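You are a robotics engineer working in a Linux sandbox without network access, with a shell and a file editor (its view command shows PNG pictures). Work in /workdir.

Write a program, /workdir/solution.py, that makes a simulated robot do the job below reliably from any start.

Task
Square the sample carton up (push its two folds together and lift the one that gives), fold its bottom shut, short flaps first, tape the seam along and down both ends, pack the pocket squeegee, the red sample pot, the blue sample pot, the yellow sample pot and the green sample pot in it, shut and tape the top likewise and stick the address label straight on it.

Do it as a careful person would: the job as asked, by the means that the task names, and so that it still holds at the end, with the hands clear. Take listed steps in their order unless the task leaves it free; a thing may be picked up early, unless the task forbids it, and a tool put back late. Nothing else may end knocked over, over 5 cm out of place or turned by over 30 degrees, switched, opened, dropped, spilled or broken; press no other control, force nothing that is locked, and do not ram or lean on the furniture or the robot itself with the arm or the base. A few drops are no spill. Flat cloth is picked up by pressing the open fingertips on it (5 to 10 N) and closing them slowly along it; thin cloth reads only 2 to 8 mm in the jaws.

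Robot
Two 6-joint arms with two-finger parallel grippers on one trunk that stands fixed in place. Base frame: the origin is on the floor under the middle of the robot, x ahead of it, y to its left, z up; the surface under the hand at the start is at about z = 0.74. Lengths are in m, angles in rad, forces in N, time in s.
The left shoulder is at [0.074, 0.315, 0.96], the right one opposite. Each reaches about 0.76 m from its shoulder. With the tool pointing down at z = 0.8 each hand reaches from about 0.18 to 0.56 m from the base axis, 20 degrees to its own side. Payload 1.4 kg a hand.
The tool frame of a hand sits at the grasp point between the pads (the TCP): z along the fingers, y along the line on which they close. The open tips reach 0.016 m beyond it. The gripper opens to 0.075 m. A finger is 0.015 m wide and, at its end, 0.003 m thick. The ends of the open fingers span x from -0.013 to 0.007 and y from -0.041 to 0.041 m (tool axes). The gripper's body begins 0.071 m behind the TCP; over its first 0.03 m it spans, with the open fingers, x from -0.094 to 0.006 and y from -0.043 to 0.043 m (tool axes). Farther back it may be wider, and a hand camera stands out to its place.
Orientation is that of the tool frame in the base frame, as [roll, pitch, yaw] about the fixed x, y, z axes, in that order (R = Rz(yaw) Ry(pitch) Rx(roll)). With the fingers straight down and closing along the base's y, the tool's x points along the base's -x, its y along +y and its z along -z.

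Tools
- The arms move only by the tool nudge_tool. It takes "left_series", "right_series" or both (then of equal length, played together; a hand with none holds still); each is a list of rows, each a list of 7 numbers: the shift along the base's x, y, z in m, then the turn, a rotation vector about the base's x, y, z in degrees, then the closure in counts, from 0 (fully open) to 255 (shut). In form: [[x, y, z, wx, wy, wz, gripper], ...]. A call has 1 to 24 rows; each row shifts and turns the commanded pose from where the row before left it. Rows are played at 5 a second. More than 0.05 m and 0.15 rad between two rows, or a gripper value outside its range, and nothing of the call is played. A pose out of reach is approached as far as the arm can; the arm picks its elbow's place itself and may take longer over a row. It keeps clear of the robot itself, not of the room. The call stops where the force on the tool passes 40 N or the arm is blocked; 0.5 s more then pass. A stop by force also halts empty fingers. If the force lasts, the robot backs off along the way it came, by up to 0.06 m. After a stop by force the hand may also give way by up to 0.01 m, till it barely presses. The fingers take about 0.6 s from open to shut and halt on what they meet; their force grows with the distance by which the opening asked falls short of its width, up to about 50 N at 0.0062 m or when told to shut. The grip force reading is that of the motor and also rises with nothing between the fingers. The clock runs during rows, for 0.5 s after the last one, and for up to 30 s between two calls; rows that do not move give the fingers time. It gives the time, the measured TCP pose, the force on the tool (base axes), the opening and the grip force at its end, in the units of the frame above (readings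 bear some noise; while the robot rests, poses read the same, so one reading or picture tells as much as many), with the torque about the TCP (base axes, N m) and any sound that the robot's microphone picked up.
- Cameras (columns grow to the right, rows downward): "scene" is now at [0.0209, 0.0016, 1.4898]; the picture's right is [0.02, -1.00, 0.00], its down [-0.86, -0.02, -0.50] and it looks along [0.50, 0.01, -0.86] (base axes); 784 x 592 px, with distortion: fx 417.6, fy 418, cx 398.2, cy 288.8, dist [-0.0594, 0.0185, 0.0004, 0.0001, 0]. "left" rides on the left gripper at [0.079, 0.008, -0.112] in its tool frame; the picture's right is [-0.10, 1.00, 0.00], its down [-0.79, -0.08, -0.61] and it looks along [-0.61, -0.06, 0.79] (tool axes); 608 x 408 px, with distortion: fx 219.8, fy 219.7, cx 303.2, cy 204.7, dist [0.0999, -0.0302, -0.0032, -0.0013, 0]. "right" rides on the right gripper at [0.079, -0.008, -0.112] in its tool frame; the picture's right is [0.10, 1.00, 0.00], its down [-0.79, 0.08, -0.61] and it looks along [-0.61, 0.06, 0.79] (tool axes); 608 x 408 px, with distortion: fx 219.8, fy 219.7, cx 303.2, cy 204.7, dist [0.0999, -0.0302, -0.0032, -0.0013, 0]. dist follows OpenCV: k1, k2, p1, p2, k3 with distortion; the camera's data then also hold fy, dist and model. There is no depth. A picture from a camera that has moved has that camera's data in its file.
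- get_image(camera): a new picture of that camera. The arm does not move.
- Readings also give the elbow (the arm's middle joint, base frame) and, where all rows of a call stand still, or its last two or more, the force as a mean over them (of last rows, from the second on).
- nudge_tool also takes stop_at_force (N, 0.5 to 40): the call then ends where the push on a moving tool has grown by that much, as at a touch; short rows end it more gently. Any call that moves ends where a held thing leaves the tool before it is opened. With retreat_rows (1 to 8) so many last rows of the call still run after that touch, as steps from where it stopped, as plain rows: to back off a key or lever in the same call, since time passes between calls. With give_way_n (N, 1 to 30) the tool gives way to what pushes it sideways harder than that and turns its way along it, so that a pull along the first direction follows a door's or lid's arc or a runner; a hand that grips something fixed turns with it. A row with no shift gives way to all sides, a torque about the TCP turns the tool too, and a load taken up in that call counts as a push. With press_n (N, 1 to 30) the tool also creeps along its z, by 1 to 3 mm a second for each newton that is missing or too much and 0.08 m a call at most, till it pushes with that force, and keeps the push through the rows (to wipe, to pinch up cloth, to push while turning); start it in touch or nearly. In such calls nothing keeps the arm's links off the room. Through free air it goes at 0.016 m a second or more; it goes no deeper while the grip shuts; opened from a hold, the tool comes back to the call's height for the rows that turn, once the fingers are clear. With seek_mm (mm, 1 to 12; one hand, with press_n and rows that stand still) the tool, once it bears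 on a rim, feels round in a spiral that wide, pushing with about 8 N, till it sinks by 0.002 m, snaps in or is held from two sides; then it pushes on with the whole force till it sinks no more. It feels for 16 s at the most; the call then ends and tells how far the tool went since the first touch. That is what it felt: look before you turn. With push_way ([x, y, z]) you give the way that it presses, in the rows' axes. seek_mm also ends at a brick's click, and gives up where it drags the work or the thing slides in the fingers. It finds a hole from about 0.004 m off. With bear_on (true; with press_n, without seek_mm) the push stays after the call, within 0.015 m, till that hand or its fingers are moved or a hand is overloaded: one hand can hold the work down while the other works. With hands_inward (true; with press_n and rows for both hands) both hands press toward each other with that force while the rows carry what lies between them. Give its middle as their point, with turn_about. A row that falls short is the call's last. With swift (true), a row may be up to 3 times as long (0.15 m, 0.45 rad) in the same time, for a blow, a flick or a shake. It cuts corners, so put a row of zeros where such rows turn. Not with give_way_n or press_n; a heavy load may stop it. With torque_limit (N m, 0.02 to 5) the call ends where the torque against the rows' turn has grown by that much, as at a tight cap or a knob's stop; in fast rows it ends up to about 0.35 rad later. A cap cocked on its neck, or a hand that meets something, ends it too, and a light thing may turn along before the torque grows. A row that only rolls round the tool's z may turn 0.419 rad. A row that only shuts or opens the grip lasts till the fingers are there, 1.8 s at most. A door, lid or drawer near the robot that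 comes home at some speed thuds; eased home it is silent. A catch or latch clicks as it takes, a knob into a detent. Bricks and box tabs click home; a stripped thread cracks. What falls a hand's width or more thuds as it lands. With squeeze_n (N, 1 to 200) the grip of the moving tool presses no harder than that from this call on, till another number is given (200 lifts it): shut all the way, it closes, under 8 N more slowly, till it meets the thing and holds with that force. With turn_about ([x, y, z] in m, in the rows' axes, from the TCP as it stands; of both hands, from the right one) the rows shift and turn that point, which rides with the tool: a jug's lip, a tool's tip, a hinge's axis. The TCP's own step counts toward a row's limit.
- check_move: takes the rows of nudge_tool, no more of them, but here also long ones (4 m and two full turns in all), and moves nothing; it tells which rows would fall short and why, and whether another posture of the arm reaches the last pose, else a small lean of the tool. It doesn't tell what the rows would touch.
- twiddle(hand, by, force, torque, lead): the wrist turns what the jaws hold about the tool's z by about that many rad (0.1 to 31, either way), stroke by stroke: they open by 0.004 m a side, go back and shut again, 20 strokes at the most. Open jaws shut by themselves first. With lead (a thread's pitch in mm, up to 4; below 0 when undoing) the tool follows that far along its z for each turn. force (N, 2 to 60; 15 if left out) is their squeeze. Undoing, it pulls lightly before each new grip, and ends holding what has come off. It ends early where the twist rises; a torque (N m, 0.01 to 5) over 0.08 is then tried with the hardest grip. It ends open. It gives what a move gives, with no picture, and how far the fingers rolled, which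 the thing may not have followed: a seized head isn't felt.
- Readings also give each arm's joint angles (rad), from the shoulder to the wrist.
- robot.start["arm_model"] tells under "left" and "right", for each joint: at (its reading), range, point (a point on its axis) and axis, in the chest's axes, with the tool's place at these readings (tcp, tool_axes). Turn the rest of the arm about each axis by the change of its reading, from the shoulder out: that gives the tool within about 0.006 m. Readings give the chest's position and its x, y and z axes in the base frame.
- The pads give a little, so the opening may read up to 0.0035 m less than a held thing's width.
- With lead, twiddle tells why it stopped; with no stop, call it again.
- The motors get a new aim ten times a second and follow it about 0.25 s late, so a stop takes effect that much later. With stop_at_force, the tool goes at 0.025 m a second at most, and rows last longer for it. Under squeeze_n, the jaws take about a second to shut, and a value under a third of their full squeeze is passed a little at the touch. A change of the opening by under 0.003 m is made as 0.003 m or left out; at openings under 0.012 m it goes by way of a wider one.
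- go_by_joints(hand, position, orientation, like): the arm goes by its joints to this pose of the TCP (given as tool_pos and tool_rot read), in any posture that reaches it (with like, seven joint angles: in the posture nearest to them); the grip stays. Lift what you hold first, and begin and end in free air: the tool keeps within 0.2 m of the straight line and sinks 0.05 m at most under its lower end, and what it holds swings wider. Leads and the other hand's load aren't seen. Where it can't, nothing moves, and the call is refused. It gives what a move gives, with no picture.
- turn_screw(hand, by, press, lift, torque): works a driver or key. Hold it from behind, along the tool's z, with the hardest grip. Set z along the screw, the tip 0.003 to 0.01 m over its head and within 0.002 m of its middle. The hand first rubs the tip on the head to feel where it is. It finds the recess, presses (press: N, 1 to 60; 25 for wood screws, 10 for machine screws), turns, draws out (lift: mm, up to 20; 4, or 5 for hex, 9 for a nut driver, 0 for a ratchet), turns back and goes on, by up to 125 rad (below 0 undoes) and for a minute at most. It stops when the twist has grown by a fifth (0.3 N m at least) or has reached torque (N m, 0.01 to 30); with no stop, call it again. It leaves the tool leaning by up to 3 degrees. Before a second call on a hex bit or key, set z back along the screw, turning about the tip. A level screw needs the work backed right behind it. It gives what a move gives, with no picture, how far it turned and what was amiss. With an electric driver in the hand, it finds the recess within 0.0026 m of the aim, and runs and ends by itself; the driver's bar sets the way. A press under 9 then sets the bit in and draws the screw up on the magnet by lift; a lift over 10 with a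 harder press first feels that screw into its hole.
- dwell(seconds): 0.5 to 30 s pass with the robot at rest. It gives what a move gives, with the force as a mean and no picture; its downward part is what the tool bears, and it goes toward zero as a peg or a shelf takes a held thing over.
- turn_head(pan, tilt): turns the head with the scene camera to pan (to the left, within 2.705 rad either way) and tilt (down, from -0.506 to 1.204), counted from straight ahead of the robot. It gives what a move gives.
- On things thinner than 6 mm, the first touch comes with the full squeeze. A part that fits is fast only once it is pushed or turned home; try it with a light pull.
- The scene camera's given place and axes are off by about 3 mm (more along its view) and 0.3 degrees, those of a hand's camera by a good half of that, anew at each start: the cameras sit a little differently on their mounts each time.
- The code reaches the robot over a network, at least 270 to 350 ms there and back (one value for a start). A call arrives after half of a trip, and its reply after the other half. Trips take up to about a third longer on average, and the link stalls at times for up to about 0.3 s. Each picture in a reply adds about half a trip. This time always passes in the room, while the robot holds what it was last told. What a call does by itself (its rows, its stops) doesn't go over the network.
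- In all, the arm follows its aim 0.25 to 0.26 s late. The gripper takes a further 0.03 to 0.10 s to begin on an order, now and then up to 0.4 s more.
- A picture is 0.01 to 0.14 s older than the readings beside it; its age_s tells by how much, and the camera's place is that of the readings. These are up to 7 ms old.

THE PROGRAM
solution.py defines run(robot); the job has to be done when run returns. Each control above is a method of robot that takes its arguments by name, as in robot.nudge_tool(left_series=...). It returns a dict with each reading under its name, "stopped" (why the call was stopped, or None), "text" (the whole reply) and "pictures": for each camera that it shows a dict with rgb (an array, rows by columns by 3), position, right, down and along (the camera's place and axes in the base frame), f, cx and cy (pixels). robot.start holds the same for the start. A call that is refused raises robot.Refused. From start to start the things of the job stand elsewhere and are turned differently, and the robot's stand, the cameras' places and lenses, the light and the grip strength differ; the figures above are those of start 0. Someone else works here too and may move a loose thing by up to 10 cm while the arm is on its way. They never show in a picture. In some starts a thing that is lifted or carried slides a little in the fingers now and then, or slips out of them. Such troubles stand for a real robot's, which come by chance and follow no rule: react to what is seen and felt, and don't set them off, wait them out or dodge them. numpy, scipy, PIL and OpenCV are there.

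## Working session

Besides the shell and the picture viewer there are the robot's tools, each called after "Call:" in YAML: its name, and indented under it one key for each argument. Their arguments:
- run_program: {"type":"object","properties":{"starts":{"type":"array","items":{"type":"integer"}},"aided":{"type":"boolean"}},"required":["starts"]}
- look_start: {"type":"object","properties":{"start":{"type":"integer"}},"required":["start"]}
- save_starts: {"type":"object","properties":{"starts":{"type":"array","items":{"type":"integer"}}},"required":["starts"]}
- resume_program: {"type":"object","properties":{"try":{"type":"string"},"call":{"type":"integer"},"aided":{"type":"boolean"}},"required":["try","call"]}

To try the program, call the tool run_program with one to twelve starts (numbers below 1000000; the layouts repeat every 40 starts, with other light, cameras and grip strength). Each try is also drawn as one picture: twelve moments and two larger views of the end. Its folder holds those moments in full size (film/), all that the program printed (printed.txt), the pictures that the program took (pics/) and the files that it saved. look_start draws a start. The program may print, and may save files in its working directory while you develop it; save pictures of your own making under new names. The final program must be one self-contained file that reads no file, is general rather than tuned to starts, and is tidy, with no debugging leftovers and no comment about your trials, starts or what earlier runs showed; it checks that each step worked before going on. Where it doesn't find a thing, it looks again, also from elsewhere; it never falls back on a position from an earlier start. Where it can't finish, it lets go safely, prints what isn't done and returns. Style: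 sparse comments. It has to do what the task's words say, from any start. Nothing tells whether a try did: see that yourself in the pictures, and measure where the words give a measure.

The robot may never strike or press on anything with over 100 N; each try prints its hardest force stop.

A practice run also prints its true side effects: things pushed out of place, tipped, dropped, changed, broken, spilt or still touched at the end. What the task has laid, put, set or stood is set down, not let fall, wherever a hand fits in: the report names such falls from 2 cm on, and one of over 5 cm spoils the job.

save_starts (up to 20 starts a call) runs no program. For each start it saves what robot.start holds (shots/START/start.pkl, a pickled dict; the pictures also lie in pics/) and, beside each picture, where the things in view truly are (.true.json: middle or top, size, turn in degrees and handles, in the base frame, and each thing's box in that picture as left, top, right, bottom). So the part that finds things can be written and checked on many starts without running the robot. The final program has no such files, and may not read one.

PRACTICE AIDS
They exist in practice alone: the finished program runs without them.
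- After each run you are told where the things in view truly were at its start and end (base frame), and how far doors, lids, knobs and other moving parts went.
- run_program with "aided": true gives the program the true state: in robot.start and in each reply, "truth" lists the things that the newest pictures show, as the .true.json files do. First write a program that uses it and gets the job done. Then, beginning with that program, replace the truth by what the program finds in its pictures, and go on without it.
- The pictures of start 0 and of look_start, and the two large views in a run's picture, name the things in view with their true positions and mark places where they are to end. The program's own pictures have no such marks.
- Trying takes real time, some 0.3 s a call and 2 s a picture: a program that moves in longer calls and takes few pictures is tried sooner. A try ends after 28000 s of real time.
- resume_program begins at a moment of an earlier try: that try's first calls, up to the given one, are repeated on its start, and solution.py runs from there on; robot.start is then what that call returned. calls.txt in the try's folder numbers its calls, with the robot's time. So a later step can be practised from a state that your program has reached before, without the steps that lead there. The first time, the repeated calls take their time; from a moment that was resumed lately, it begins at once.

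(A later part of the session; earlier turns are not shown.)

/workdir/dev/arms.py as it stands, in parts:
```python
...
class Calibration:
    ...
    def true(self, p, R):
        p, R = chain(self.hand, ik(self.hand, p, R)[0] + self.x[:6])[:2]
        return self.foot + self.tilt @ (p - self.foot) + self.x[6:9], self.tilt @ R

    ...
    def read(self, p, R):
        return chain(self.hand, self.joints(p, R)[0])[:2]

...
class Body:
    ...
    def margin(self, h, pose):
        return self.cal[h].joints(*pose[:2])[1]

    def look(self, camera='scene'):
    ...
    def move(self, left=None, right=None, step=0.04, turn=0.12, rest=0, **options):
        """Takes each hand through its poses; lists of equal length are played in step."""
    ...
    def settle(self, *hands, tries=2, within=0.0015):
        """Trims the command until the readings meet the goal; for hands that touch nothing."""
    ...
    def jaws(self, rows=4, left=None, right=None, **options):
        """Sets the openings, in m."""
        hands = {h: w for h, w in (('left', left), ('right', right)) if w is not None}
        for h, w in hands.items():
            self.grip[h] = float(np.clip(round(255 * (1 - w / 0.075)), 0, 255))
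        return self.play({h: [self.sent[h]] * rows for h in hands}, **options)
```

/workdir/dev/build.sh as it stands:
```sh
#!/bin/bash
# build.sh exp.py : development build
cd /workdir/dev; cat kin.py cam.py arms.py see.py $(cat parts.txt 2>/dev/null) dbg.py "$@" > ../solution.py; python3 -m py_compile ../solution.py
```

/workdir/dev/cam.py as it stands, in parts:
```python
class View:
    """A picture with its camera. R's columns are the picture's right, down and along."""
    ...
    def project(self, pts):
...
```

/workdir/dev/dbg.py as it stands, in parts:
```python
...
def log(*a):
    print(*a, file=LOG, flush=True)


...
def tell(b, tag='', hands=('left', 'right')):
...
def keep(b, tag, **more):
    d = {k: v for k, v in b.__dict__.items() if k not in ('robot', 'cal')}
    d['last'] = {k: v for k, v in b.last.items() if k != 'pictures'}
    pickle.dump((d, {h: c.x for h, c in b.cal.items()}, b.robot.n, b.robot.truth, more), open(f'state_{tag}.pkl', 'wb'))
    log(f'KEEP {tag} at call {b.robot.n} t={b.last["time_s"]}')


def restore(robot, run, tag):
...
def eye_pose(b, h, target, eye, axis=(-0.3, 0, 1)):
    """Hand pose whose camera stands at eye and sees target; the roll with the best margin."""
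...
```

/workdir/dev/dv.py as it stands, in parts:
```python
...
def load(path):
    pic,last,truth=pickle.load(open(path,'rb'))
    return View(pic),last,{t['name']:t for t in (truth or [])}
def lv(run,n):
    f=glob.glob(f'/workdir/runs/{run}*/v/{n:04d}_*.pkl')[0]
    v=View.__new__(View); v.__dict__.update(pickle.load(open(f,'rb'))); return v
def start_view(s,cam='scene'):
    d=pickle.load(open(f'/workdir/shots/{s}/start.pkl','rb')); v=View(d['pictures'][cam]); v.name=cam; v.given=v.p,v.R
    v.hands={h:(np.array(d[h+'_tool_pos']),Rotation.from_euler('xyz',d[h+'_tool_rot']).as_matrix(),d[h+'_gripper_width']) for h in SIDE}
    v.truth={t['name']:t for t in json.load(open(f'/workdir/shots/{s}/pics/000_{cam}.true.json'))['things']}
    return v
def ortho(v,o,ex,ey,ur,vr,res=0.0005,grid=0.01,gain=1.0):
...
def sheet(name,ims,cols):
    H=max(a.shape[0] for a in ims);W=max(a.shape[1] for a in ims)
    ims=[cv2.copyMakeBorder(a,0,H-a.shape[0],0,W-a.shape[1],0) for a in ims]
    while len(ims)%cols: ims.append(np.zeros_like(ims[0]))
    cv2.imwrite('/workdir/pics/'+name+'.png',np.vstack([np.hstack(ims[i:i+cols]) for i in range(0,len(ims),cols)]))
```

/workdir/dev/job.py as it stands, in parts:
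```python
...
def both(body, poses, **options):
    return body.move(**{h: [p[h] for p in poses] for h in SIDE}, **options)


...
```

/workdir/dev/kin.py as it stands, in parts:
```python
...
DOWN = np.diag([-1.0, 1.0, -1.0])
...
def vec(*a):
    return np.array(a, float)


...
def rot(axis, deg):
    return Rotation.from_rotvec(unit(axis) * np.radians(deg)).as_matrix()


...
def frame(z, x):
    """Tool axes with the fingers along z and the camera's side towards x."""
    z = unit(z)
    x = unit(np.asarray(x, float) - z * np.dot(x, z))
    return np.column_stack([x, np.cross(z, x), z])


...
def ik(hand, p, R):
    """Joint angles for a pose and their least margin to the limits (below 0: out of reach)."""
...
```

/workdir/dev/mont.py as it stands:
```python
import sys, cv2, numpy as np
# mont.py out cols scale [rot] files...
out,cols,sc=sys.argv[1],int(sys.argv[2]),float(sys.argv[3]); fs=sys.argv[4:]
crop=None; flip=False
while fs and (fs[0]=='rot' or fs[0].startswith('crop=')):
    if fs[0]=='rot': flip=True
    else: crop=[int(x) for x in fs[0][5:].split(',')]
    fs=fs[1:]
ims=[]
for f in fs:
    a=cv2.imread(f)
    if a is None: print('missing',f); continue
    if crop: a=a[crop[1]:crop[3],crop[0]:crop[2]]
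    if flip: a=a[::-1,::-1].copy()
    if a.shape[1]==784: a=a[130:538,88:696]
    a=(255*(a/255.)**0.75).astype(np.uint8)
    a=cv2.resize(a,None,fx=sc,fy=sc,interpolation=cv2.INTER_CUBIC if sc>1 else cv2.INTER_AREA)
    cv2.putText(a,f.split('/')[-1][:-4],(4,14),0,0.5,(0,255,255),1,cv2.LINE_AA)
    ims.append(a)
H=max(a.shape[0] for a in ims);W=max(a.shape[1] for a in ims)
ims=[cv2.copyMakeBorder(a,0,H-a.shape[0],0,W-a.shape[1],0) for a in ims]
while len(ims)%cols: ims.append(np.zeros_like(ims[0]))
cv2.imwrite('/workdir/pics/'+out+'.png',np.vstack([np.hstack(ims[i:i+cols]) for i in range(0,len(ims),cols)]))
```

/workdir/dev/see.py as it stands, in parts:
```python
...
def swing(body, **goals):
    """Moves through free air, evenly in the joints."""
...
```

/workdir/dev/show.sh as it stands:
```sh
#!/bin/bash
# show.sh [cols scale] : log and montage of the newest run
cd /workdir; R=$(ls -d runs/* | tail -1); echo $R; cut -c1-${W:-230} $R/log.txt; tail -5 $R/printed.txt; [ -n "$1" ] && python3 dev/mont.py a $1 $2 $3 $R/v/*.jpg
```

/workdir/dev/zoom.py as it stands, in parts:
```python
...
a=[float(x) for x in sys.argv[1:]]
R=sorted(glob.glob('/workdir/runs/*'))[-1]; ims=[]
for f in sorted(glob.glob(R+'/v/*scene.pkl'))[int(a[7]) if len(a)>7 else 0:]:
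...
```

View /workdir/runs/041_start16/film.png

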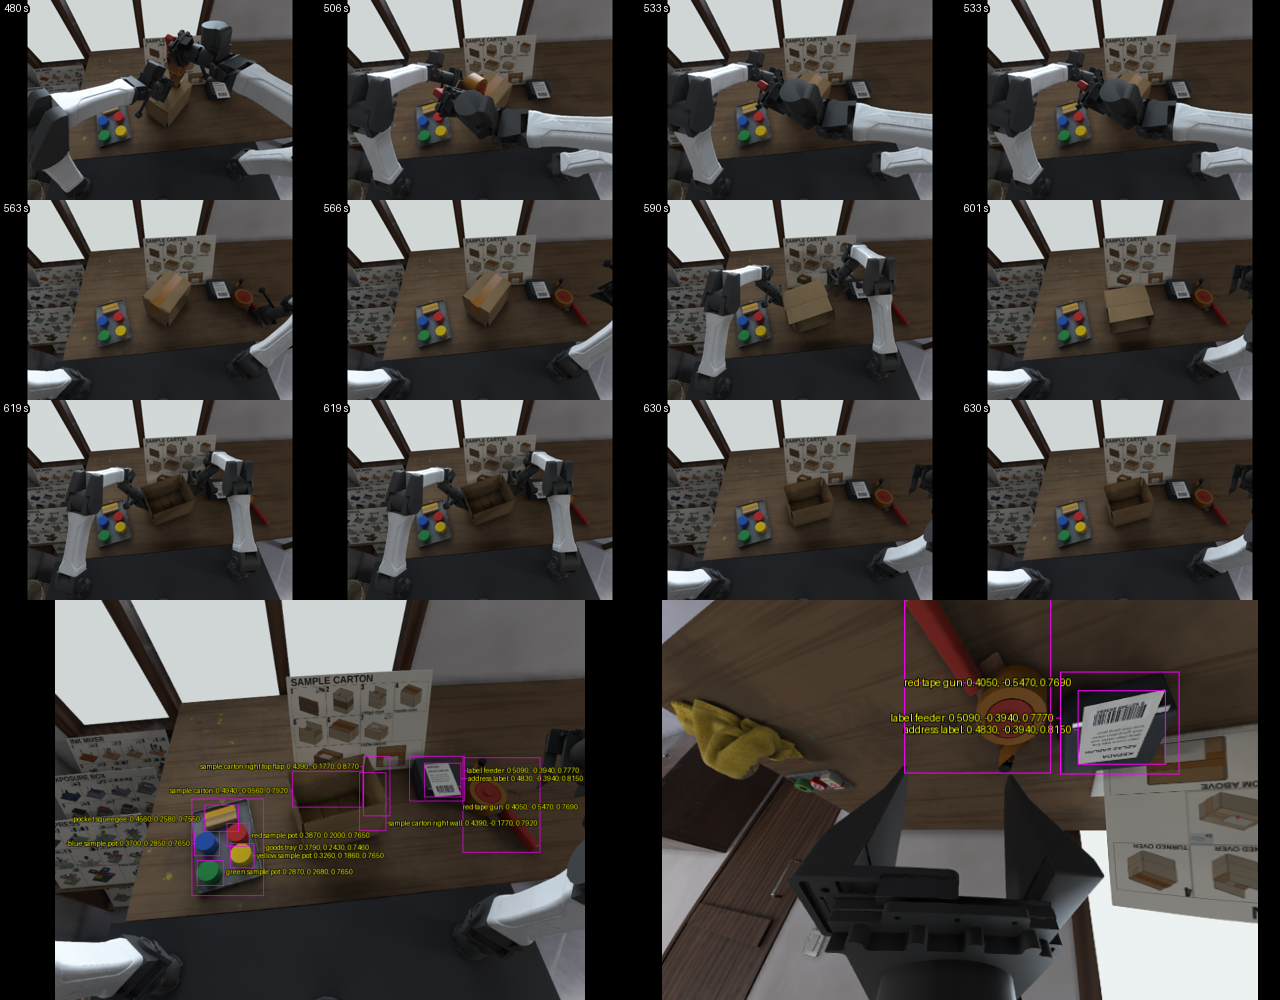

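```bash
cd /workdir/dev
cat > lay.py <<'E'
from dv import *
def layout(s):
    T={}
    for cam in ('left','right','scene'):
        T.update({t['name']:t for t in json.load(open(f'/workdir/shots/{s}/pics/000_{cam}.true.json'))['things']})
    return T
if __name__=='__main__':
  for s in range(40):
    T=layout(s); f=lambda k,yaw=True:(f"({T[k]['centre'][0]*1000:4.0f},{T[k]['centre'][1]*1000:4.0f}"+(f",{T[k]['yaw']:4.0f})" if yaw else ")")) if k in T else '(      --      )'
    pots=[T[k]['centre'][:2] for k in T if k.endswith('pot')]
    print(f'{s:2d} C',f('sample carton'),'T',f('goods tray'),'S',f('pocket squeegee'),'L',f('address label'),'G',f('red tape gun'),'pots',len(pots),(np.array(min(pots,key=lambda p:p[1]))*1000).round() if pots else '')
E
python3 lay.py
```

```text
 0 C ( 377, -39,-111) T (      --      ) S ( 518, 368, 152) L ( 484,-400, -90) G (      --      ) pots 4 [471. 205.]
 1 C ( 386,  77,-105) T ( 421, 410,-147) S ( 378, 477,-144) L ( 534,-300, -90) G ( 402,-464,  22) pots 4 [431. 315.]
 2 C ( 342,  10,-101) T ( 349, 330, 108) S ( 424, 354, 111) L ( 446,-339, -94) G ( 373,-499,   6) pots 4 [281. 263.]
 3 C ( 448, -46, -96) T (      --      ) S ( 521, 208,   9) L ( 634,-400, -90) G (      --      ) pots 4 [470. 282.]
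 4 C ( 406, -65,-123) T ( 449, 215, 121) S ( 517, 255, 124) L ( 534,-450, -90) G (      --      ) pots 4 [397. 135.]
 5 C ( 490,  11, -81) T (      --      ) S ( 650, 386, 128) L ( 602,-334, -89) G (      --      ) pots 4 [539. 258.]
 6 C ( 452, -30, -65) T (      --      ) S ( 518, 208,  92) L ( 586,-378, -94) G (      --      ) pots 4 [438. 167.]
 7 C ( 489,  37, -79) T ( 400, 341, 147) S ( 443, 408, 150) L ( 584,-300, -90) G (      --      ) pots 4 [391. 247.]
 8 C ( 542,-137, -93) T ( 501, 186,  13) S ( 519, 109,  16) L ( 684,-450, -90) G (      --      ) pots 4 [459. 176.]
 9 C ( 478, -60,-109) T (      --      ) S ( 514, 322,-101) L ( 588,-367,-100) G (      --      ) pots 4 [663. 240.]
10 C ( 452,  30, -93) T (      --      ) S ( 637, 424, 161) L ( 634,-350, -90) G (      --      ) pots 4 [614. 256.]
11 C ( 424, -67, -86) T ( 383, 296, -31) S ( 343, 228, -28) L ( 524,-380, -88) G (      --      ) pots 4 [420. 274.]
12 C ( 348, -27, -81) T (      --      ) S ( 462, 339,-131) L ( 493,-398, -86) G (      --      ) pots 4 [550. 194.]
13 C (      --      ) T ( 472, 203, -88) S ( 393, 201, -85) L ( 430,-466,-110) G (      --      ) pots 4 [473. 160.]
14 C ( 467,-148, -75) T ( 494, 178,-129) S ( 433, 227,-126) L ( 585,-486, -74) G ( 478,-638,   7) pots 4 [534.  91.]
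15 C ( 430, -96, -76) T ( 360, 177,  14) S ( 379, 100,  17) L ( 498,-422, -93) G (      --      ) pots 4 [319. 166.]
16 C ( 407, -30, -85) T ( 379, 243, 102) S ( 456, 258, 105) L ( 483,-394, -91) G (      --      ) pots 4 [304. 183.]
17 C ( 484,  81,-108) T (      --      ) S ( 690, 421, 134) L ( 634,-300, -90) G (      --      ) pots 4 [593. 281.]
18 C ( 478, -77,-103) T (      --      ) S ( 681, 255,  97) L ( 579,-381, -92) G ( 486,-556,   6) pots 4 [521. 200.]
19 C ( 347, -58,-110) T ( 341, 231, 163) S ( 364, 306, 166) L ( 484,-400, -90) G (      --      ) pots 4 [358. 137.]
20 C ( 514,  86,-116) T (      --      ) S ( 469, 414,-120) L ( 634,-300, -90) G (      --      ) pots 4 [584. 290.]
21 C ( 425,-114, -61) T ( 489, 202, 151) S ( 528, 271, 154) L ( 531,-486, -81) G ( 459,-652, -11) pots 4 [486. 107.]
22 C ( 517,  77, -82) T (      --      ) S ( 560, 300,  45) L ( 684,-350, -90) G (      --      ) pots 4 [476. 331.]
23 C ( 355,-106, -79) T (      --      ) S ( 588, 219,  53) L ( 534,-450, -90) G (      --      ) pots 4 [500. 236.]
24 C ( 419, -33,-105) T ( 348, 310,  38) S ( 396, 248,  41) L ( 494,-381, -86) G ( 376,-551,  13) pots 4 [314. 284.]
25 C ( 367, -68, -92) T (      --      ) S ( 492, 302, 140) L ( 534,-450, -90) G (      --      ) pots 4 [413. 153.]
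26 C (      --      ) T (      --      ) S ( 562, 124, -15) L ( 634,-450, -90) G (      --      ) pots 4 [627. 187.]
27 C ( 413,  71,-111) T (      --      ) S ( 460, 378,-115) L ( 534,-291, -86) G (      --      ) pots 4 [585. 264.]
28 C ( 503, -72,-129) T (      --      ) S ( 491, 352, 161) L ( 584,-371,-106) G (      --      ) pots 4 [470. 184.]
29 C ( 436,-150,-112) T (      --      ) S ( 516, 101,  59) L ( 521,-489, -80) G (      --      ) pots 4 [426. 110.]
30 C ( 365, -70,-100) T ( 433, 259,  71) S ( 508, 233,  74) L ( 534,-350, -90) G ( 410,-497,  17) pots 4 [419. 219.]
31 C ( 373,  -4, -89) T ( 431, 316,  30) S ( 472, 248,  33) L ( 487,-337, -97) G ( 399,-507,  -1) pots 4 [394. 295.]
32 C ( 330,   1,-100) T (      --      ) S ( 433, 280, -16) L ( 484,-350, -90) G (      --      ) pots 4 [500. 341.]
33 C ( 341,  63, -62) T (      --      ) S ( 373, 374, -53) L ( 451,-274, -87) G (      --      ) pots 4 [463. 382.]
34 C ( 438, -63, -72) T ( 426, 269,  19) S ( 452, 194,  22) L ( 587,-388, -81) G ( 499,-566,   5) pots 4 [386. 255.]
35 C ( 479,  14, -89) T ( 404, 283,  58) S ( 471, 241,  61) L ( 534,-333, -84) G (      --      ) pots 4 [381. 247.]
36 C ( 359, -86, -64) T (      --      ) S ( 494, 160,  52) L ( 500,-434, -83) G (      --      ) pots 4 [406. 180.]
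37 C ( 428, -84,-134) T ( 495, 193,  88) S ( 574, 190,  91) L ( 479,-485, -90) G (      --      ) pots 4 [494. 150.]
38 C ( 390,  60, -90) T ( 420, 367,  82) S ( 498, 356,  85) L ( 534,-300, -90) G ( 400,-430,  10) pots 4 [414. 324.]
39 C ( 466,-114, -61) T (      --      ) S ( 490, 309,-154) L ( 584,-442, -79) G (      --      ) pots 4 [515. 141.]
```

```bash
cd /workdir/dev; python3 - <<'E'
from dv import *
ims=[]
for s in range(0,40,2):
    v=start_view(s)
    im=ortho(v,vec(0,0,0.74),-Y,X,(-0.6,0.75),(0.1,0.85),res=0.0035,grid=0,gain=1.3)
    for x in (0.2,0.3,0.4,0.5,0.6,0.7): cv2.line(im,(0,int((0.85-x)/0.0035)),(8,int((0.85-x)/0.0035)),(0,255,255),1)
    cv2.drawMarker(im,(int((0.6+0.08)/0.0035),int((0.85-0.41)/0.0035)),(0,255,0),0,8)
    cv2.putText(im,str(s),(12,14),0,0.5,(0,255,255),1); ims.append(im)
sheet('a',ims,4)
E
```

```text
(no output)
```

View /workdir/pics/a.png

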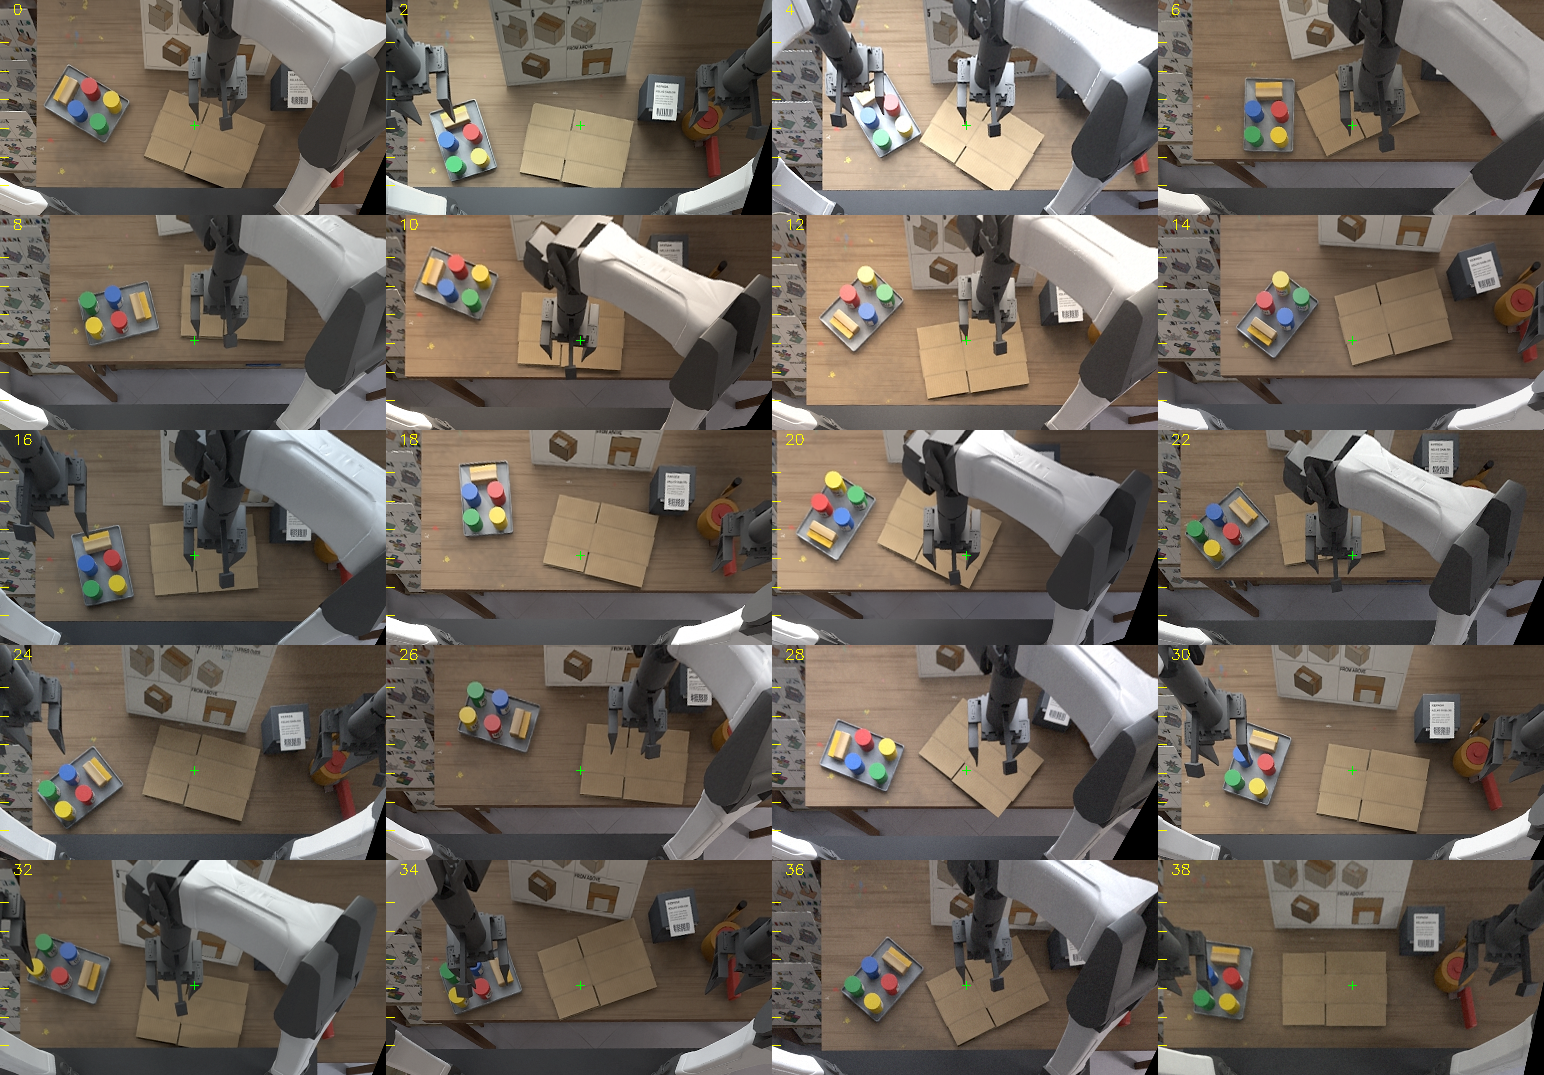

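```bash
cd /workdir/dev; cat > e26.py <<'E'


def run(robot):
    b, m = restore(robot, '040_start16', 'taped')
    for target, eye in ((vec(0.69, -0.2, 0.8), vec(0.55, -0.27, 0.93)), (vec(0.47, -0.394, 0.81), vec(0.36, -0.40, 0.92)),
                        (vec(0.47, -0.394, 0.81), vec(0.33, -0.33, 0.86))):
        swing(b, right=eye_pose(b, 'right', target, eye, (-0.6, 0, 0.8)))
        b.look('right')
        log(b.robot.truth['address label'], b.robot.truth['label feeder'])
        swing(b, right=(vec(0.4, -0.4, 1.02), rot(Y, -30) @ DOWN))
E
python3 - <<'E'
from dv import *
v=lv('040',262)
im=v.rgb[::-1,::-1,::-1]
im=cv2.resize(im[150:408,0:280],None,fx=3.5,fy=3.5,interpolation=cv2.INTER_CUBIC)
im=cv2.rotate(im,cv2.ROTATE_90_CLOCKWISE)
v2=lv('041',284); c=v2.project(vec(0.48,-0.394,0.8)).astype(int)
im2=cv2.resize(v2.rgb[c[1]-55:c[1]+55,c[0]-55:c[0]+55,::-1],None,fx=6,fy=6,interpolation=cv2.INTER_CUBIC)
sheet('a',[(255*(i/255.)**0.7).astype(np.uint8) for i in (im,im2)],2)
E
```

```text
(no output)
```

View /workdir/pics/a.png

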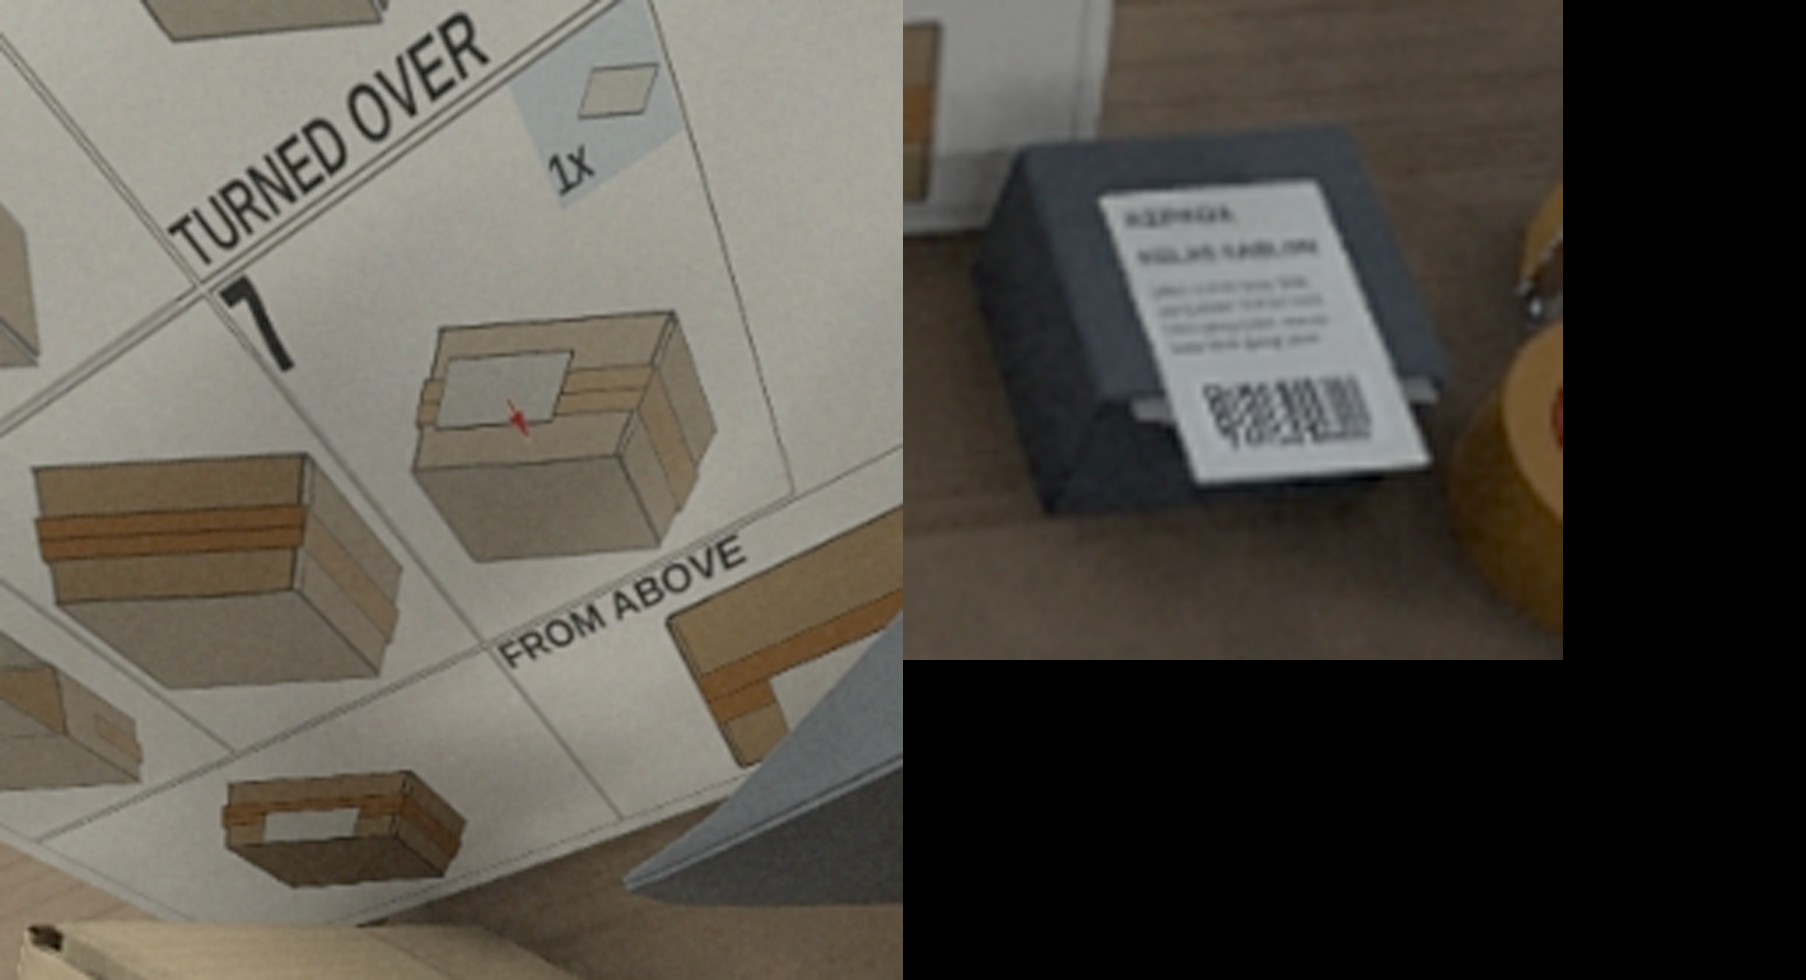

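```bash
cd /workdir/dev; cat > e26.py <<'E'


def pinch(point, along, dip, side=1):
    z = along * np.cos(np.radians(dip)) - Z * np.sin(np.radians(dip))
    R = frame(z, side * np.cross(Z, along))
    return point - R @ vec(-0.003, 0, 0.016), R


def ltell(b, tag):
    tell(b, tag, ('right',))
    b.look()
    T = b.robot.truth
    log('   ', [(T[k]['centre'], T[k]['yaw'], T[k]['tilt'], T[k]['foot_top_z']) for k in b.robot.fresh if 'label' in k])


def run(robot):
    b, m = restore(robot, '041_start16', 'lying')
    L = rot(Z, -1) @ X
    tip = vec(0.483, -0.394, 0.815) - 0.04 * L
    for side in (1, -1): log(side, b.margin('right', pinch(tip, L, 20, side)), b.margin('right', pinch(vec(0.42, -0.11, 0.91), Y, 30, side)))
    side = 1
    b.jaws(right=0.035, rows=1)
    swing(b, right=pinch(tip - 0.06 * L + 0.12 * Z, L, 25, side))
    b.move(right=pinch(tip - 0.05 * L, L, 15, side)); b.settle('right')
    ltell(b, 'before'); b.look('right')
    b.move(right=pinch(tip, L, 15, side), step=0.01); b.settle('right')
    ltell(b, 'at'); b.look('right')
    b.jaws(right=0)
    ltell(b, 'shut'); b.look('right')
    keep(b, 'pinched')
    for d, up in ((0.015, 0.003), (0.04, 0.01), (0.08, 0.025), (0.11, 0.06)):
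        b.move(right=pinch(tip - d * L + up * Z, L, 15, side), step=0.006)
        ltell(b, f'pull {d}')
    b.look('right')
    b.move(right=pinch(tip - 0.11 * L + 0.18 * Z, L, 15, side), step=0.015)
    ltell(b, 'up'); b.look('right')
    keep(b, 'peeled')
E
./build.sh e26.py; cat > both.py <<'E'
from dv import *
# both.py x y z halfw halfh scale cols : scene crops and hand pictures of the newest run
a=[float(x) for x in sys.argv[1:]]
R=sorted(glob.glob('/workdir/runs/*'))[-1]; ims=[]
for f in sorted(glob.glob(R+'/v/*.pkl'))[int(a[7]) if len(a)>7 else 0:]:
    v=View.__new__(View); v.__dict__.update(pickle.load(open(f,'rb')))
    w,h=int(a[3]),int(a[4])
    if v.name=='scene':
        c=v.project(vec(*a[:3])).astype(int)
        im=cv2.resize(v.rgb[max(0,c[1]-h):c[1]+h,max(0,c[0]-w):c[0]+w,::-1],None,fx=a[5],fy=a[5],interpolation=cv2.INTER_CUBIC)
    else:
        k=min(2*w*a[5]/608,2*h*a[5]/408); im=cv2.resize(v.rgb[::-1,::-1,::-1],None,fx=k,fy=k,interpolation=cv2.INTER_AREA)
    im=(255*(im/255.)**0.7).astype(np.uint8); cv2.putText(im,str(v.n),(3,14),0,0.5,(0,255,255),1); ims.append(im)
sheet('b',ims,int(a[6]))
E
```

```text
(no output)
```

Call:
resume_program:
  try: "041_start16"
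  call: 273
  aided: true

```text
start 16: the program ran to its end; ended at 637 s after 27 calls; force stops 0; side effects: none; picture: runs/042_start16/film.png
truly, at the start (base frame, m): sample carton middle [0.407, -0.03, 0.742], turned -85.0 degrees; pocket squeegee middle [0.456, 0.258, 0.755], turned 105.0 degrees; sample carton inside top [0.363, -0.034, 0.818], turned -85.0 degrees; red sample pot middle [0.387, 0.2, 0.765], turned 90.0 degrees; blue sample pot middle [0.37, 0.285, 0.765], turned 99.0 degrees; yellow sample pot middle [0.304, 0.183, 0.765], turned 108.0 degrees; green sample pot middle [0.287, 0.268, 0.765], turned 117.0 degrees; address label middle [0.483, -0.394, 0.815], turned -91.0 degrees; sample carton front bottom flap middle [0.319, -0.038, 0.742], turned to 0.0 degrees (shut 90.0, open 0.0); sample carton left bottom flap middle [0.32, -0.007, 0.748], turned to 0.0 degrees (shut 90.0, open 0.0); sample carton back bottom flap middle [0.331, -0.187, 0.751], turned to 0.0 degrees (shut 90.0, open 0.0); goods tray middle [0.379, 0.243, 0.746], turned 102.0 degrees; sample carton left wall middle [0.405, 0.0, 0.748], turned to 2.0 degrees (shut 90.0, open 0.0); sample carton back wall middle [0.419, -0.18, 0.751], turned to 178.0 degrees (shut 90.0, open 0.0); sample carton left top flap middle [0.49, 0.006, 0.748], turned to 0.0 degrees (shut 90.0, open 0.0); sample carton front top flap middle [0.496, -0.023, 0.742], turned to 0.0 degrees (shut 90.0, open 0.0)
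truly, at the end (base frame, m): sample carton middle [0.42, -0.063, 0.895], turned -84.0 degrees; pocket squeegee middle [0.456, 0.258, 0.755], turned 105.0 degrees; red sample pot middle [0.387, 0.2, 0.765], turned 90.0 degrees; blue sample pot middle [0.37, 0.285, 0.765], turned 99.0 degrees; yellow sample pot middle [0.304, 0.183, 0.765], turned 108.0 degrees; green sample pot middle [0.287, 0.268, 0.765], turned 117.0 degrees; address label middle [0.483, -0.394, 0.815], turned -91.0 degrees; label feeder middle [0.509, -0.394, 0.777], turned -91.0 degrees; red tape gun middle [0.405, -0.547, 0.769], turned 15.0 degrees; sample carton right top flap middle [0.346, -0.179, 0.819], turned to -0.0 degrees (shut 90.0, open 0.0); sample carton right wall middle [0.43, -0.171, 0.819], turned to 88.8 degrees (shut 90.0, open 0.0); sample carton front top flap middle [0.332, -0.072, 0.895], turned to 0.4 degrees (shut 90.0, open 0.0); goods tray middle [0.379, 0.243, 0.746], turned 102.0 degrees; sample carton back top flap middle [0.332, -0.075, 0.743], turned to 1.2 degrees (shut 90.0, open 0.0); leaflet middle [0.684, -0.176, 0.873], turned -91.0 degrees
truly, parts that move: sample carton front bottom flap turns from 90 (shut) to 0 (open) degrees: 0 at the start, 0 to 90.4 on the way, 90.4 at the end; sample carton left bottom flap turns from 90 (shut) to 0 (open) degrees: 0 at the start, 0 to 91.6 on the way, 90.9 at the end; sample carton back bottom flap turns from 90 (shut) to 0 (open) degrees: 0 at the start, 0 to 90.4 on the way, 90.4 at the end; sample carton left wall turns from 90 (shut) to 0 (open) degrees: 2 at the start, 2 to 88.9 on the way, 88.8 at the end; sample carton back wall turns from 90 (shut) to 0 (open) degrees: 178 at the start, 91.2 to 178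 on the way, 91.2 at the end; sample carton left top flap turns from 90 (shut) to 0 (open) degrees: 0 at the start, 0 to 1.3 on the way, 1.3 at the end; sample carton front top flap turns from 90 (shut) to 0 (open) degrees: 0 at the start, 0 to 0.4 on the way, 0.4 at the end; sample carton right bottom flap turns from 90 (shut) to 0 (open) degrees: 91.9 at the start, 91.2 to 91.9 on the way, 91.2 at the end
```

```bash
cd /workdir/dev; ./show.sh; python3 both.py 0.42 -0.39 0.85 110 75 1.8 4
```

```text
runs/042_start16
1 0.03352128985028857 0.5107751794580384
-1 -0.18903642364527373 -0.8746190431717942
  !! #276 right margin -0.38 at 0/1 j4 [ 0.378 -0.389  0.819]
  !! #277 right margin -0.38 at 0/1 j4 [ 0.378 -0.389  0.819]
  !! #278 right margin -0.38 at 0/1 j4 [ 0.378 -0.389  0.819]
#278 t=610.5 before | r [ 367. -352.  780.] lag [-11.  37. -40.] [18.8 23.1  4.3] F [1. 0. 2.] w 34.7
    [([0.483, -0.394, 0.815], -91.0, 0, [0.814, 0.816]), ([0.509, -0.394, 0.777], -91.0, 0, [0.74, 0.815])]
  !! #281 right margin -0.20 at 0/1 j4 [ 0.428 -0.39   0.819]
  !! #282 right margin -0.20 at 0/1 j4 [ 0.428 -0.39   0.819]
  !! #283 right margin -0.20 at 0/1 j4 [ 0.428 -0.39   0.819]
#283 t=616.0 at | r [ 413. -378.  781.] lag [-14.  12. -38.] [13.4 20.4  0.3] F [ 3. -0.  3.] w 34.7
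    [([0.483, -0.394, 0.815], -91.0, 0, [0.814, 0.816]), ([0.509, -0.394, 0.777], -91.0, 0, [0.74, 0.815])]
#286 t=618.9 shut | r [ 413. -377.  780.] lag [-15.  13. -39.] [13.7 20.7  0.2] F [0. 1. 0.] w 0.0
    [([0.483, -0.394, 0.815], -91.0, 0, [0.814, 0.816]), ([0.509, -0.394, 0.777], -91.0, 0, [0.74, 0.815])]
KEEP pinched at call 288 t=618.9
  !! #289 right margin -0.24 at 0/1 j4 [ 0.413 -0.39   0.822]
#289 t=621.4 pull 0.015 | r [ 395. -371.  779.] lag [-18.  18. -43.] [16.  22.2  0.3] F [0. 0. 2.] w 0.0
    [([0.483, -0.394, 0.815], -91.0, 0, [0.814, 0.816]), ([0.509, -0.394, 0.777], -91.0, 0, [0.74, 0.815])]
  !! #291 right margin -0.29 at 0/1 j4 [ 0.388 -0.389  0.829]
#291 t=623.8 pull 0.04 | r [ 369. -364.  786.] lag [-18.  25. -43.] [19.3 23.6  0.4] F [ 1.  0. -2.] w 0.0
    [([0.483, -0.394, 0.815], -91.0, 0, [0.814, 0.816]), ([0.509, -0.394, 0.777], -91.0, 0, [0.74, 0.815])]
  !! #293 right margin -0.33 at 0/1 j4 [ 0.348 -0.389  0.844]
#293 t=626.4 pull 0.08 | r [ 350. -371.  810.] lag [  2.  18. -34.] [20.6 19.5  0.3] F [ 1. -1. -0.] w 0.0
    [([0.483, -0.394, 0.815], -91.0, 0, [0.814, 0.816]), ([0.509, -0.394, 0.777], -91.0, 0, [0.74, 0.815])]
  !! #295 right margin -0.06 at 0/1 j3 [ 0.318 -0.388  0.879]
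#295 t=631.6 pull 0.11 | r [ 363. -427.  901.] lag [ 45. -39.  22.] [ 0.   2.3 -0.2] F [ 1. -0.  4.] w 0.0
    [([0.483, -0.394, 0.815], -91.0, 0, [0.814, 0.816]), ([0.509, -0.394, 0.777], -91.0, 0, [0.74, 0.815])]
#298 t=635.4 up | r [ 351. -407. 1019.] lag [ 33. -19.  20.] [-4.9 -0.6 -0.4] F [ 0.  0. -2.] w 0.0
    [([0.483, -0.394, 0.815], -91.0, 0, [0.814, 0.816]), ([0.509, -0.394, 0.777], -91.0, 0, [0.74, 0.815])]
KEEP peeled at call 300 t=635.4
```

View /workdir/pics/b.png

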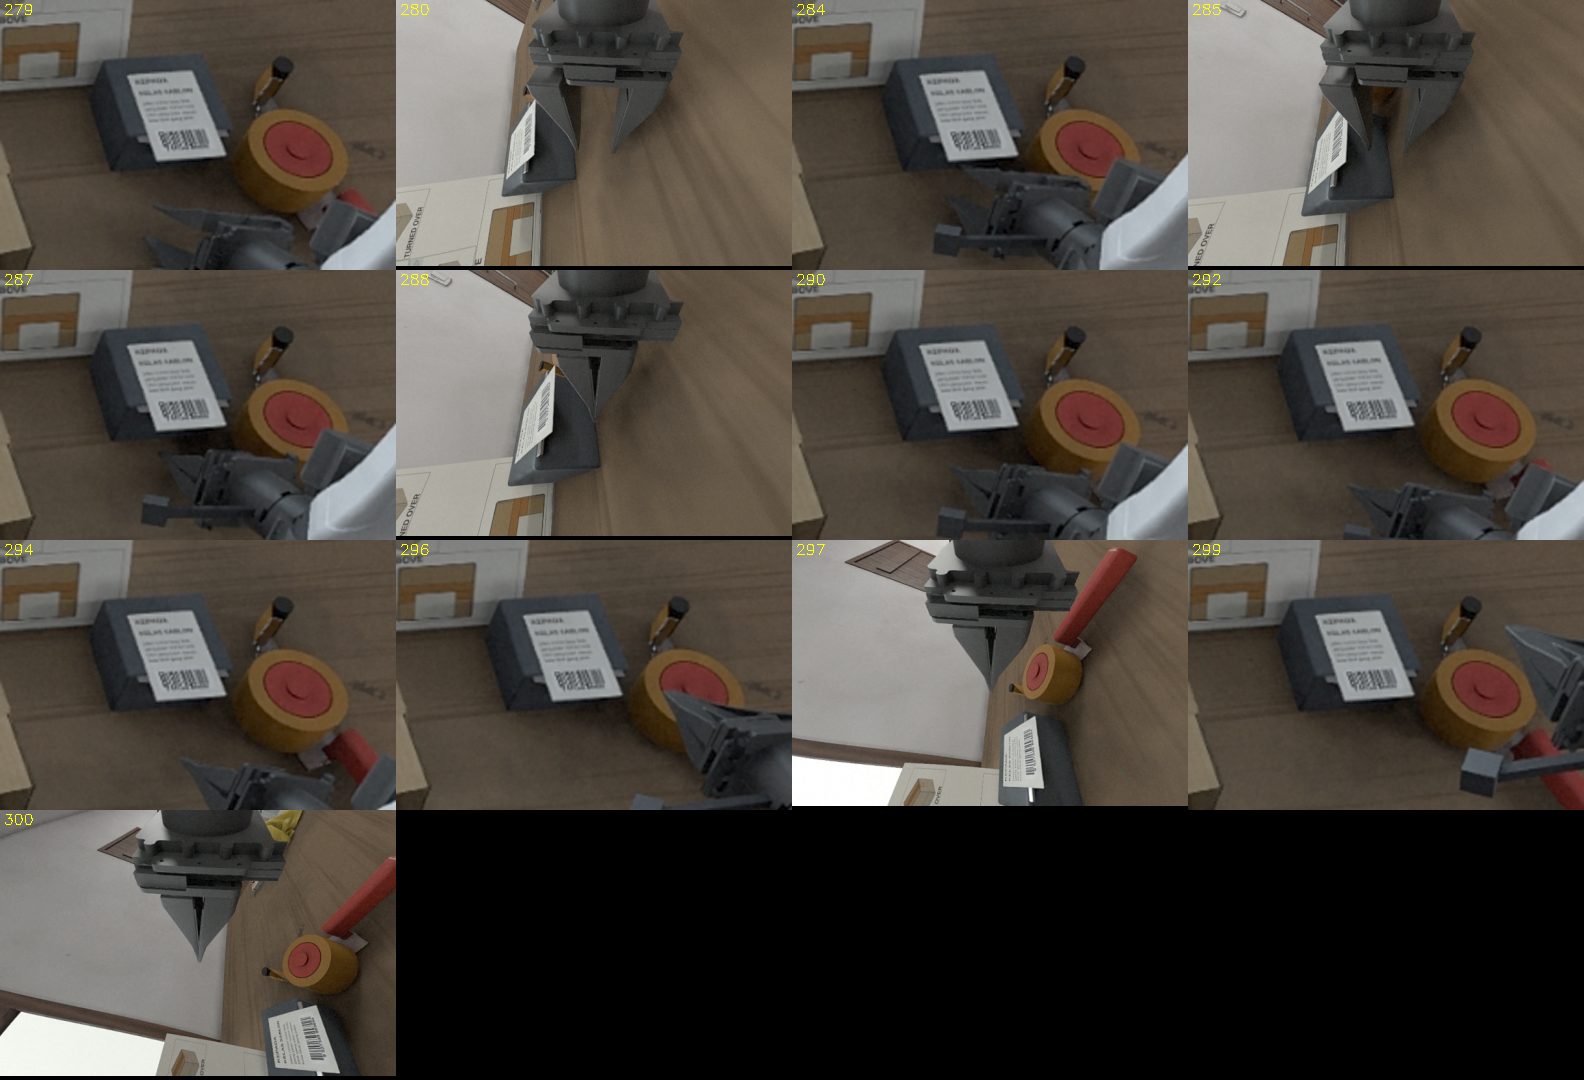

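```bash
cd /workdir/dev; cat > k10.py <<'E'
from geo import *
from lay import layout
def pinch(point, along, dip, side=1):
    z = along * np.cos(np.radians(dip)) - Z * np.sin(np.radians(dip))
    R = frame(z, side * np.cross(Z, along))
    return point - R @ vec(-0.003, 0, 0.016), R
Ls=[layout(s)['address label'] for s in range(40)]
for side in (1,-1):
  for dip in (10,20,30,40):
    s=f'side {side} dip {dip}: '
    for off in (-90,-75,-60,-45,-30,0,30,45,60,90):
        ms=[]
        for T in Ls:
            L=rot(Z,T['yaw']+90)@X; W=np.cross(Z,L); tip=vec(*T['centre'])-0.043*L-0.024*np.clip(off/45,-1,1)*W; A=rot(Z,off)@L
            ms.append(min(ik('right',*pinch(p,A,dip,side))[1] for p in (tip,tip-0.03*A,tip-0.03*L+0.06*Z)))
        s+=f' {off}:{min(ms):5.2f}/{int((np.array(ms)<0.1).sum()):2d}'
    print(s)
print('on box')
for side in (1,-1):
  for dip in (10,20,30,40):
    print(side,dip,' '.join(f"{az}:{ik('right',*pinch(vec(0.42,-0.1,0.86),rot(Z,az)@X,dip,side))[1]:5.2f}" for az in range(-60,136,15)))
E
python3 k10.py
```

```text
side 1 dip 10:  -90:-1.04/40 -75:-1.07/39 -60:-1.08/34 -45:-0.69/32 -30:-0.76/35 0:-1.08/33 30:-0.24/ 5 45:-1.30/ 7 60:-1.85/26 90:-2.70/40
side 1 dip 20:  -90:-1.01/40 -75:-1.08/40 -60:-1.08/36 -45:-0.78/32 -30:-0.29/22 0:-0.63/15 30:-0.10/ 1 45:-1.05/ 5 60:-1.66/21 90:-2.52/40
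side 1 dip 30:  -90:-1.06/40 -75:-1.08/40 -60:-1.08/38 -45:-0.76/33 -30:-0.17/12 0:-0.01/ 3 30:-0.05/ 1 45:-0.87/ 6 60:-1.46/15 90:-2.32/40
side 1 dip 40:  -90:-1.06/40 -75:-1.08/40 -60:-1.08/39 -45:-0.71/34 -30:-0.24/16 0: 0.09/ 2 30:-0.04/ 1 45:-0.74/ 6 60:-1.27/15 90:-2.12/37
side -1 dip 10:  -90:-1.79/34 -75:-0.95/21 -60:-0.26/ 2 -45:-0.24/13 -30:-0.52/26 0:-1.13/37 30:-1.06/32 45:-1.07/39 60:-1.16/40 90:-2.11/40
side -1 dip 20:  -90:-1.55/29 -75:-0.71/15 -60: 0.08/ 1 -45: 0.17/ 0 -30:-0.08/ 8 0:-0.69/24 30:-1.06/32 45:-1.07/40 60:-1.08/40 90:-1.95/40
side -1 dip 30:  -90:-1.36/23 -75:-0.62/10 -60: 0.15/ 0 -45: 0.43/ 0 -30: 0.28/ 0 0:-0.08/ 6 30:-1.08/38 45:-1.07/40 60:-1.08/40 90:-1.75/40
side -1 dip 40:  -90:-1.23/18 -75:-0.60/ 9 -60: 0.01/ 1 -45: 0.54/ 0 -30: 0.38/ 0 0:-0.16/ 7 30:-1.03/39 45:-1.07/40 60:-1.08/40 90:-1.51/40
on box
1 10 -60:-0.40 -45:-0.26 -30:-0.55 -15: 0.14 0:-0.14 15:-0.27 30:-0.23 45:-0.06 60: 0.21 75: 0.32 90: 0.15 105:-0.17 120:-0.86 135:-0.98
1 20 -60:-0.17 -45:-0.64 -30:-0.72 -15:-0.10 0: 0.21 15: 0.22 30: 0.24 45: 0.40 60: 0.59 75: 0.44 90: 0.32 105: 0.22 120:-0.61 135:-0.78
1 30 -60:-0.40 -45:-0.84 -30:-0.75 -15:-0.24 0: 0.11 15: 0.33 30: 0.37 45: 0.49 60: 0.68 75: 0.59 90: 0.50 105: 0.39 120:-0.20 135:-0.62
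1 40 -60:-0.57 -45:-0.97 -30:-0.74 -15:-0.30 0: 0.05 15: 0.34 30: 0.51 45: 0.62 60: 0.80 75: 0.76 90: 0.68 105: 0.46 120: 0.01 135:-0.49
-1 10 -60:-0.84 -45:-0.04 -30: 0.16 -15: 0.35 0: 0.17 15:-0.09 30:-0.25 45:-0.27 60:-0.11 75: 0.10 90:-0.73 105:-0.18 120:-0.45 135:-0.90
-1 20 -60:-0.46 -45: 0.32 -30: 0.33 -15: 0.46 0: 0.56 15: 0.38 30: 0.23 45: 0.23 60: 0.18 75:-0.16 90:-0.83 105:-0.56 120:-0.16 135:-0.57
-1 30 -60:-0.12 -45: 0.46 -30: 0.50 -15: 0.61 0: 0.65 15: 0.47 30: 0.36 45: 0.33 60: 0.08 75:-0.29 90:-0.82 105:-0.77 120:-0.36 135:-0.32
-1 40 -60: 0.07 -45: 0.51 -30: 0.68 -15: 0.77 0: 0.78 15: 0.61 30: 0.50 45: 0.31 60: 0.01 75:-0.35 90:-0.80 105:-0.91 120:-0.53 135:-0.25
```

```bash
cd /workdir/dev; python3 - <<'E'
s=open('e26.py').read()
a=s.index('def run(')
s=s[:a]+'''def run(robot):
    b, m = restore(robot, '041_start16', 'lying')
    L = rot(Z, -1) @ X; W = np.cross(Z, L); A = rot(Z, -45) @ L
    tip = vec(0.483, -0.394, 0.815) - 0.041 * L + 0.02 * W
    side, dip = -1, 20
    b.jaws(right=0.03, rows=1)
    swing(b, right=pinch(tip - 0.04 * A + 0.14 * Z, A, 30, side))
    b.move(right=pinch(tip - 0.035 * A, A, dip, side)); b.settle('right')
    ltell(b, 'before'); b.look('right')
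    b.move(right=pinch(tip, A, dip, side), step=0.01); b.settle('right')
    ltell(b, 'at'); b.look('right')
    b.jaws(right=0)
    ltell(b, 'shut'); b.look('right')
    keep(b, 'pinched')
    for d, up in ((0.012, 0.003), (0.03, 0.012), (0.045, 0.04), (0.045, 0.08)):
        b.move(right=pinch(tip - d * L + up * Z, A, dip, side), step=0.006)
        ltell(b, f'pull {d}')
    b.look('right')
    b.move(right=pinch(tip - 0.045 * L + 0.16 * Z, A, dip, side), step=0.015)
    ltell(b, 'up'); b.look('right')
    keep(b, 'peeled')
'''
open('e26.py','w').write(s)
E
./build.sh e26.py
```

```text
(no output)
```

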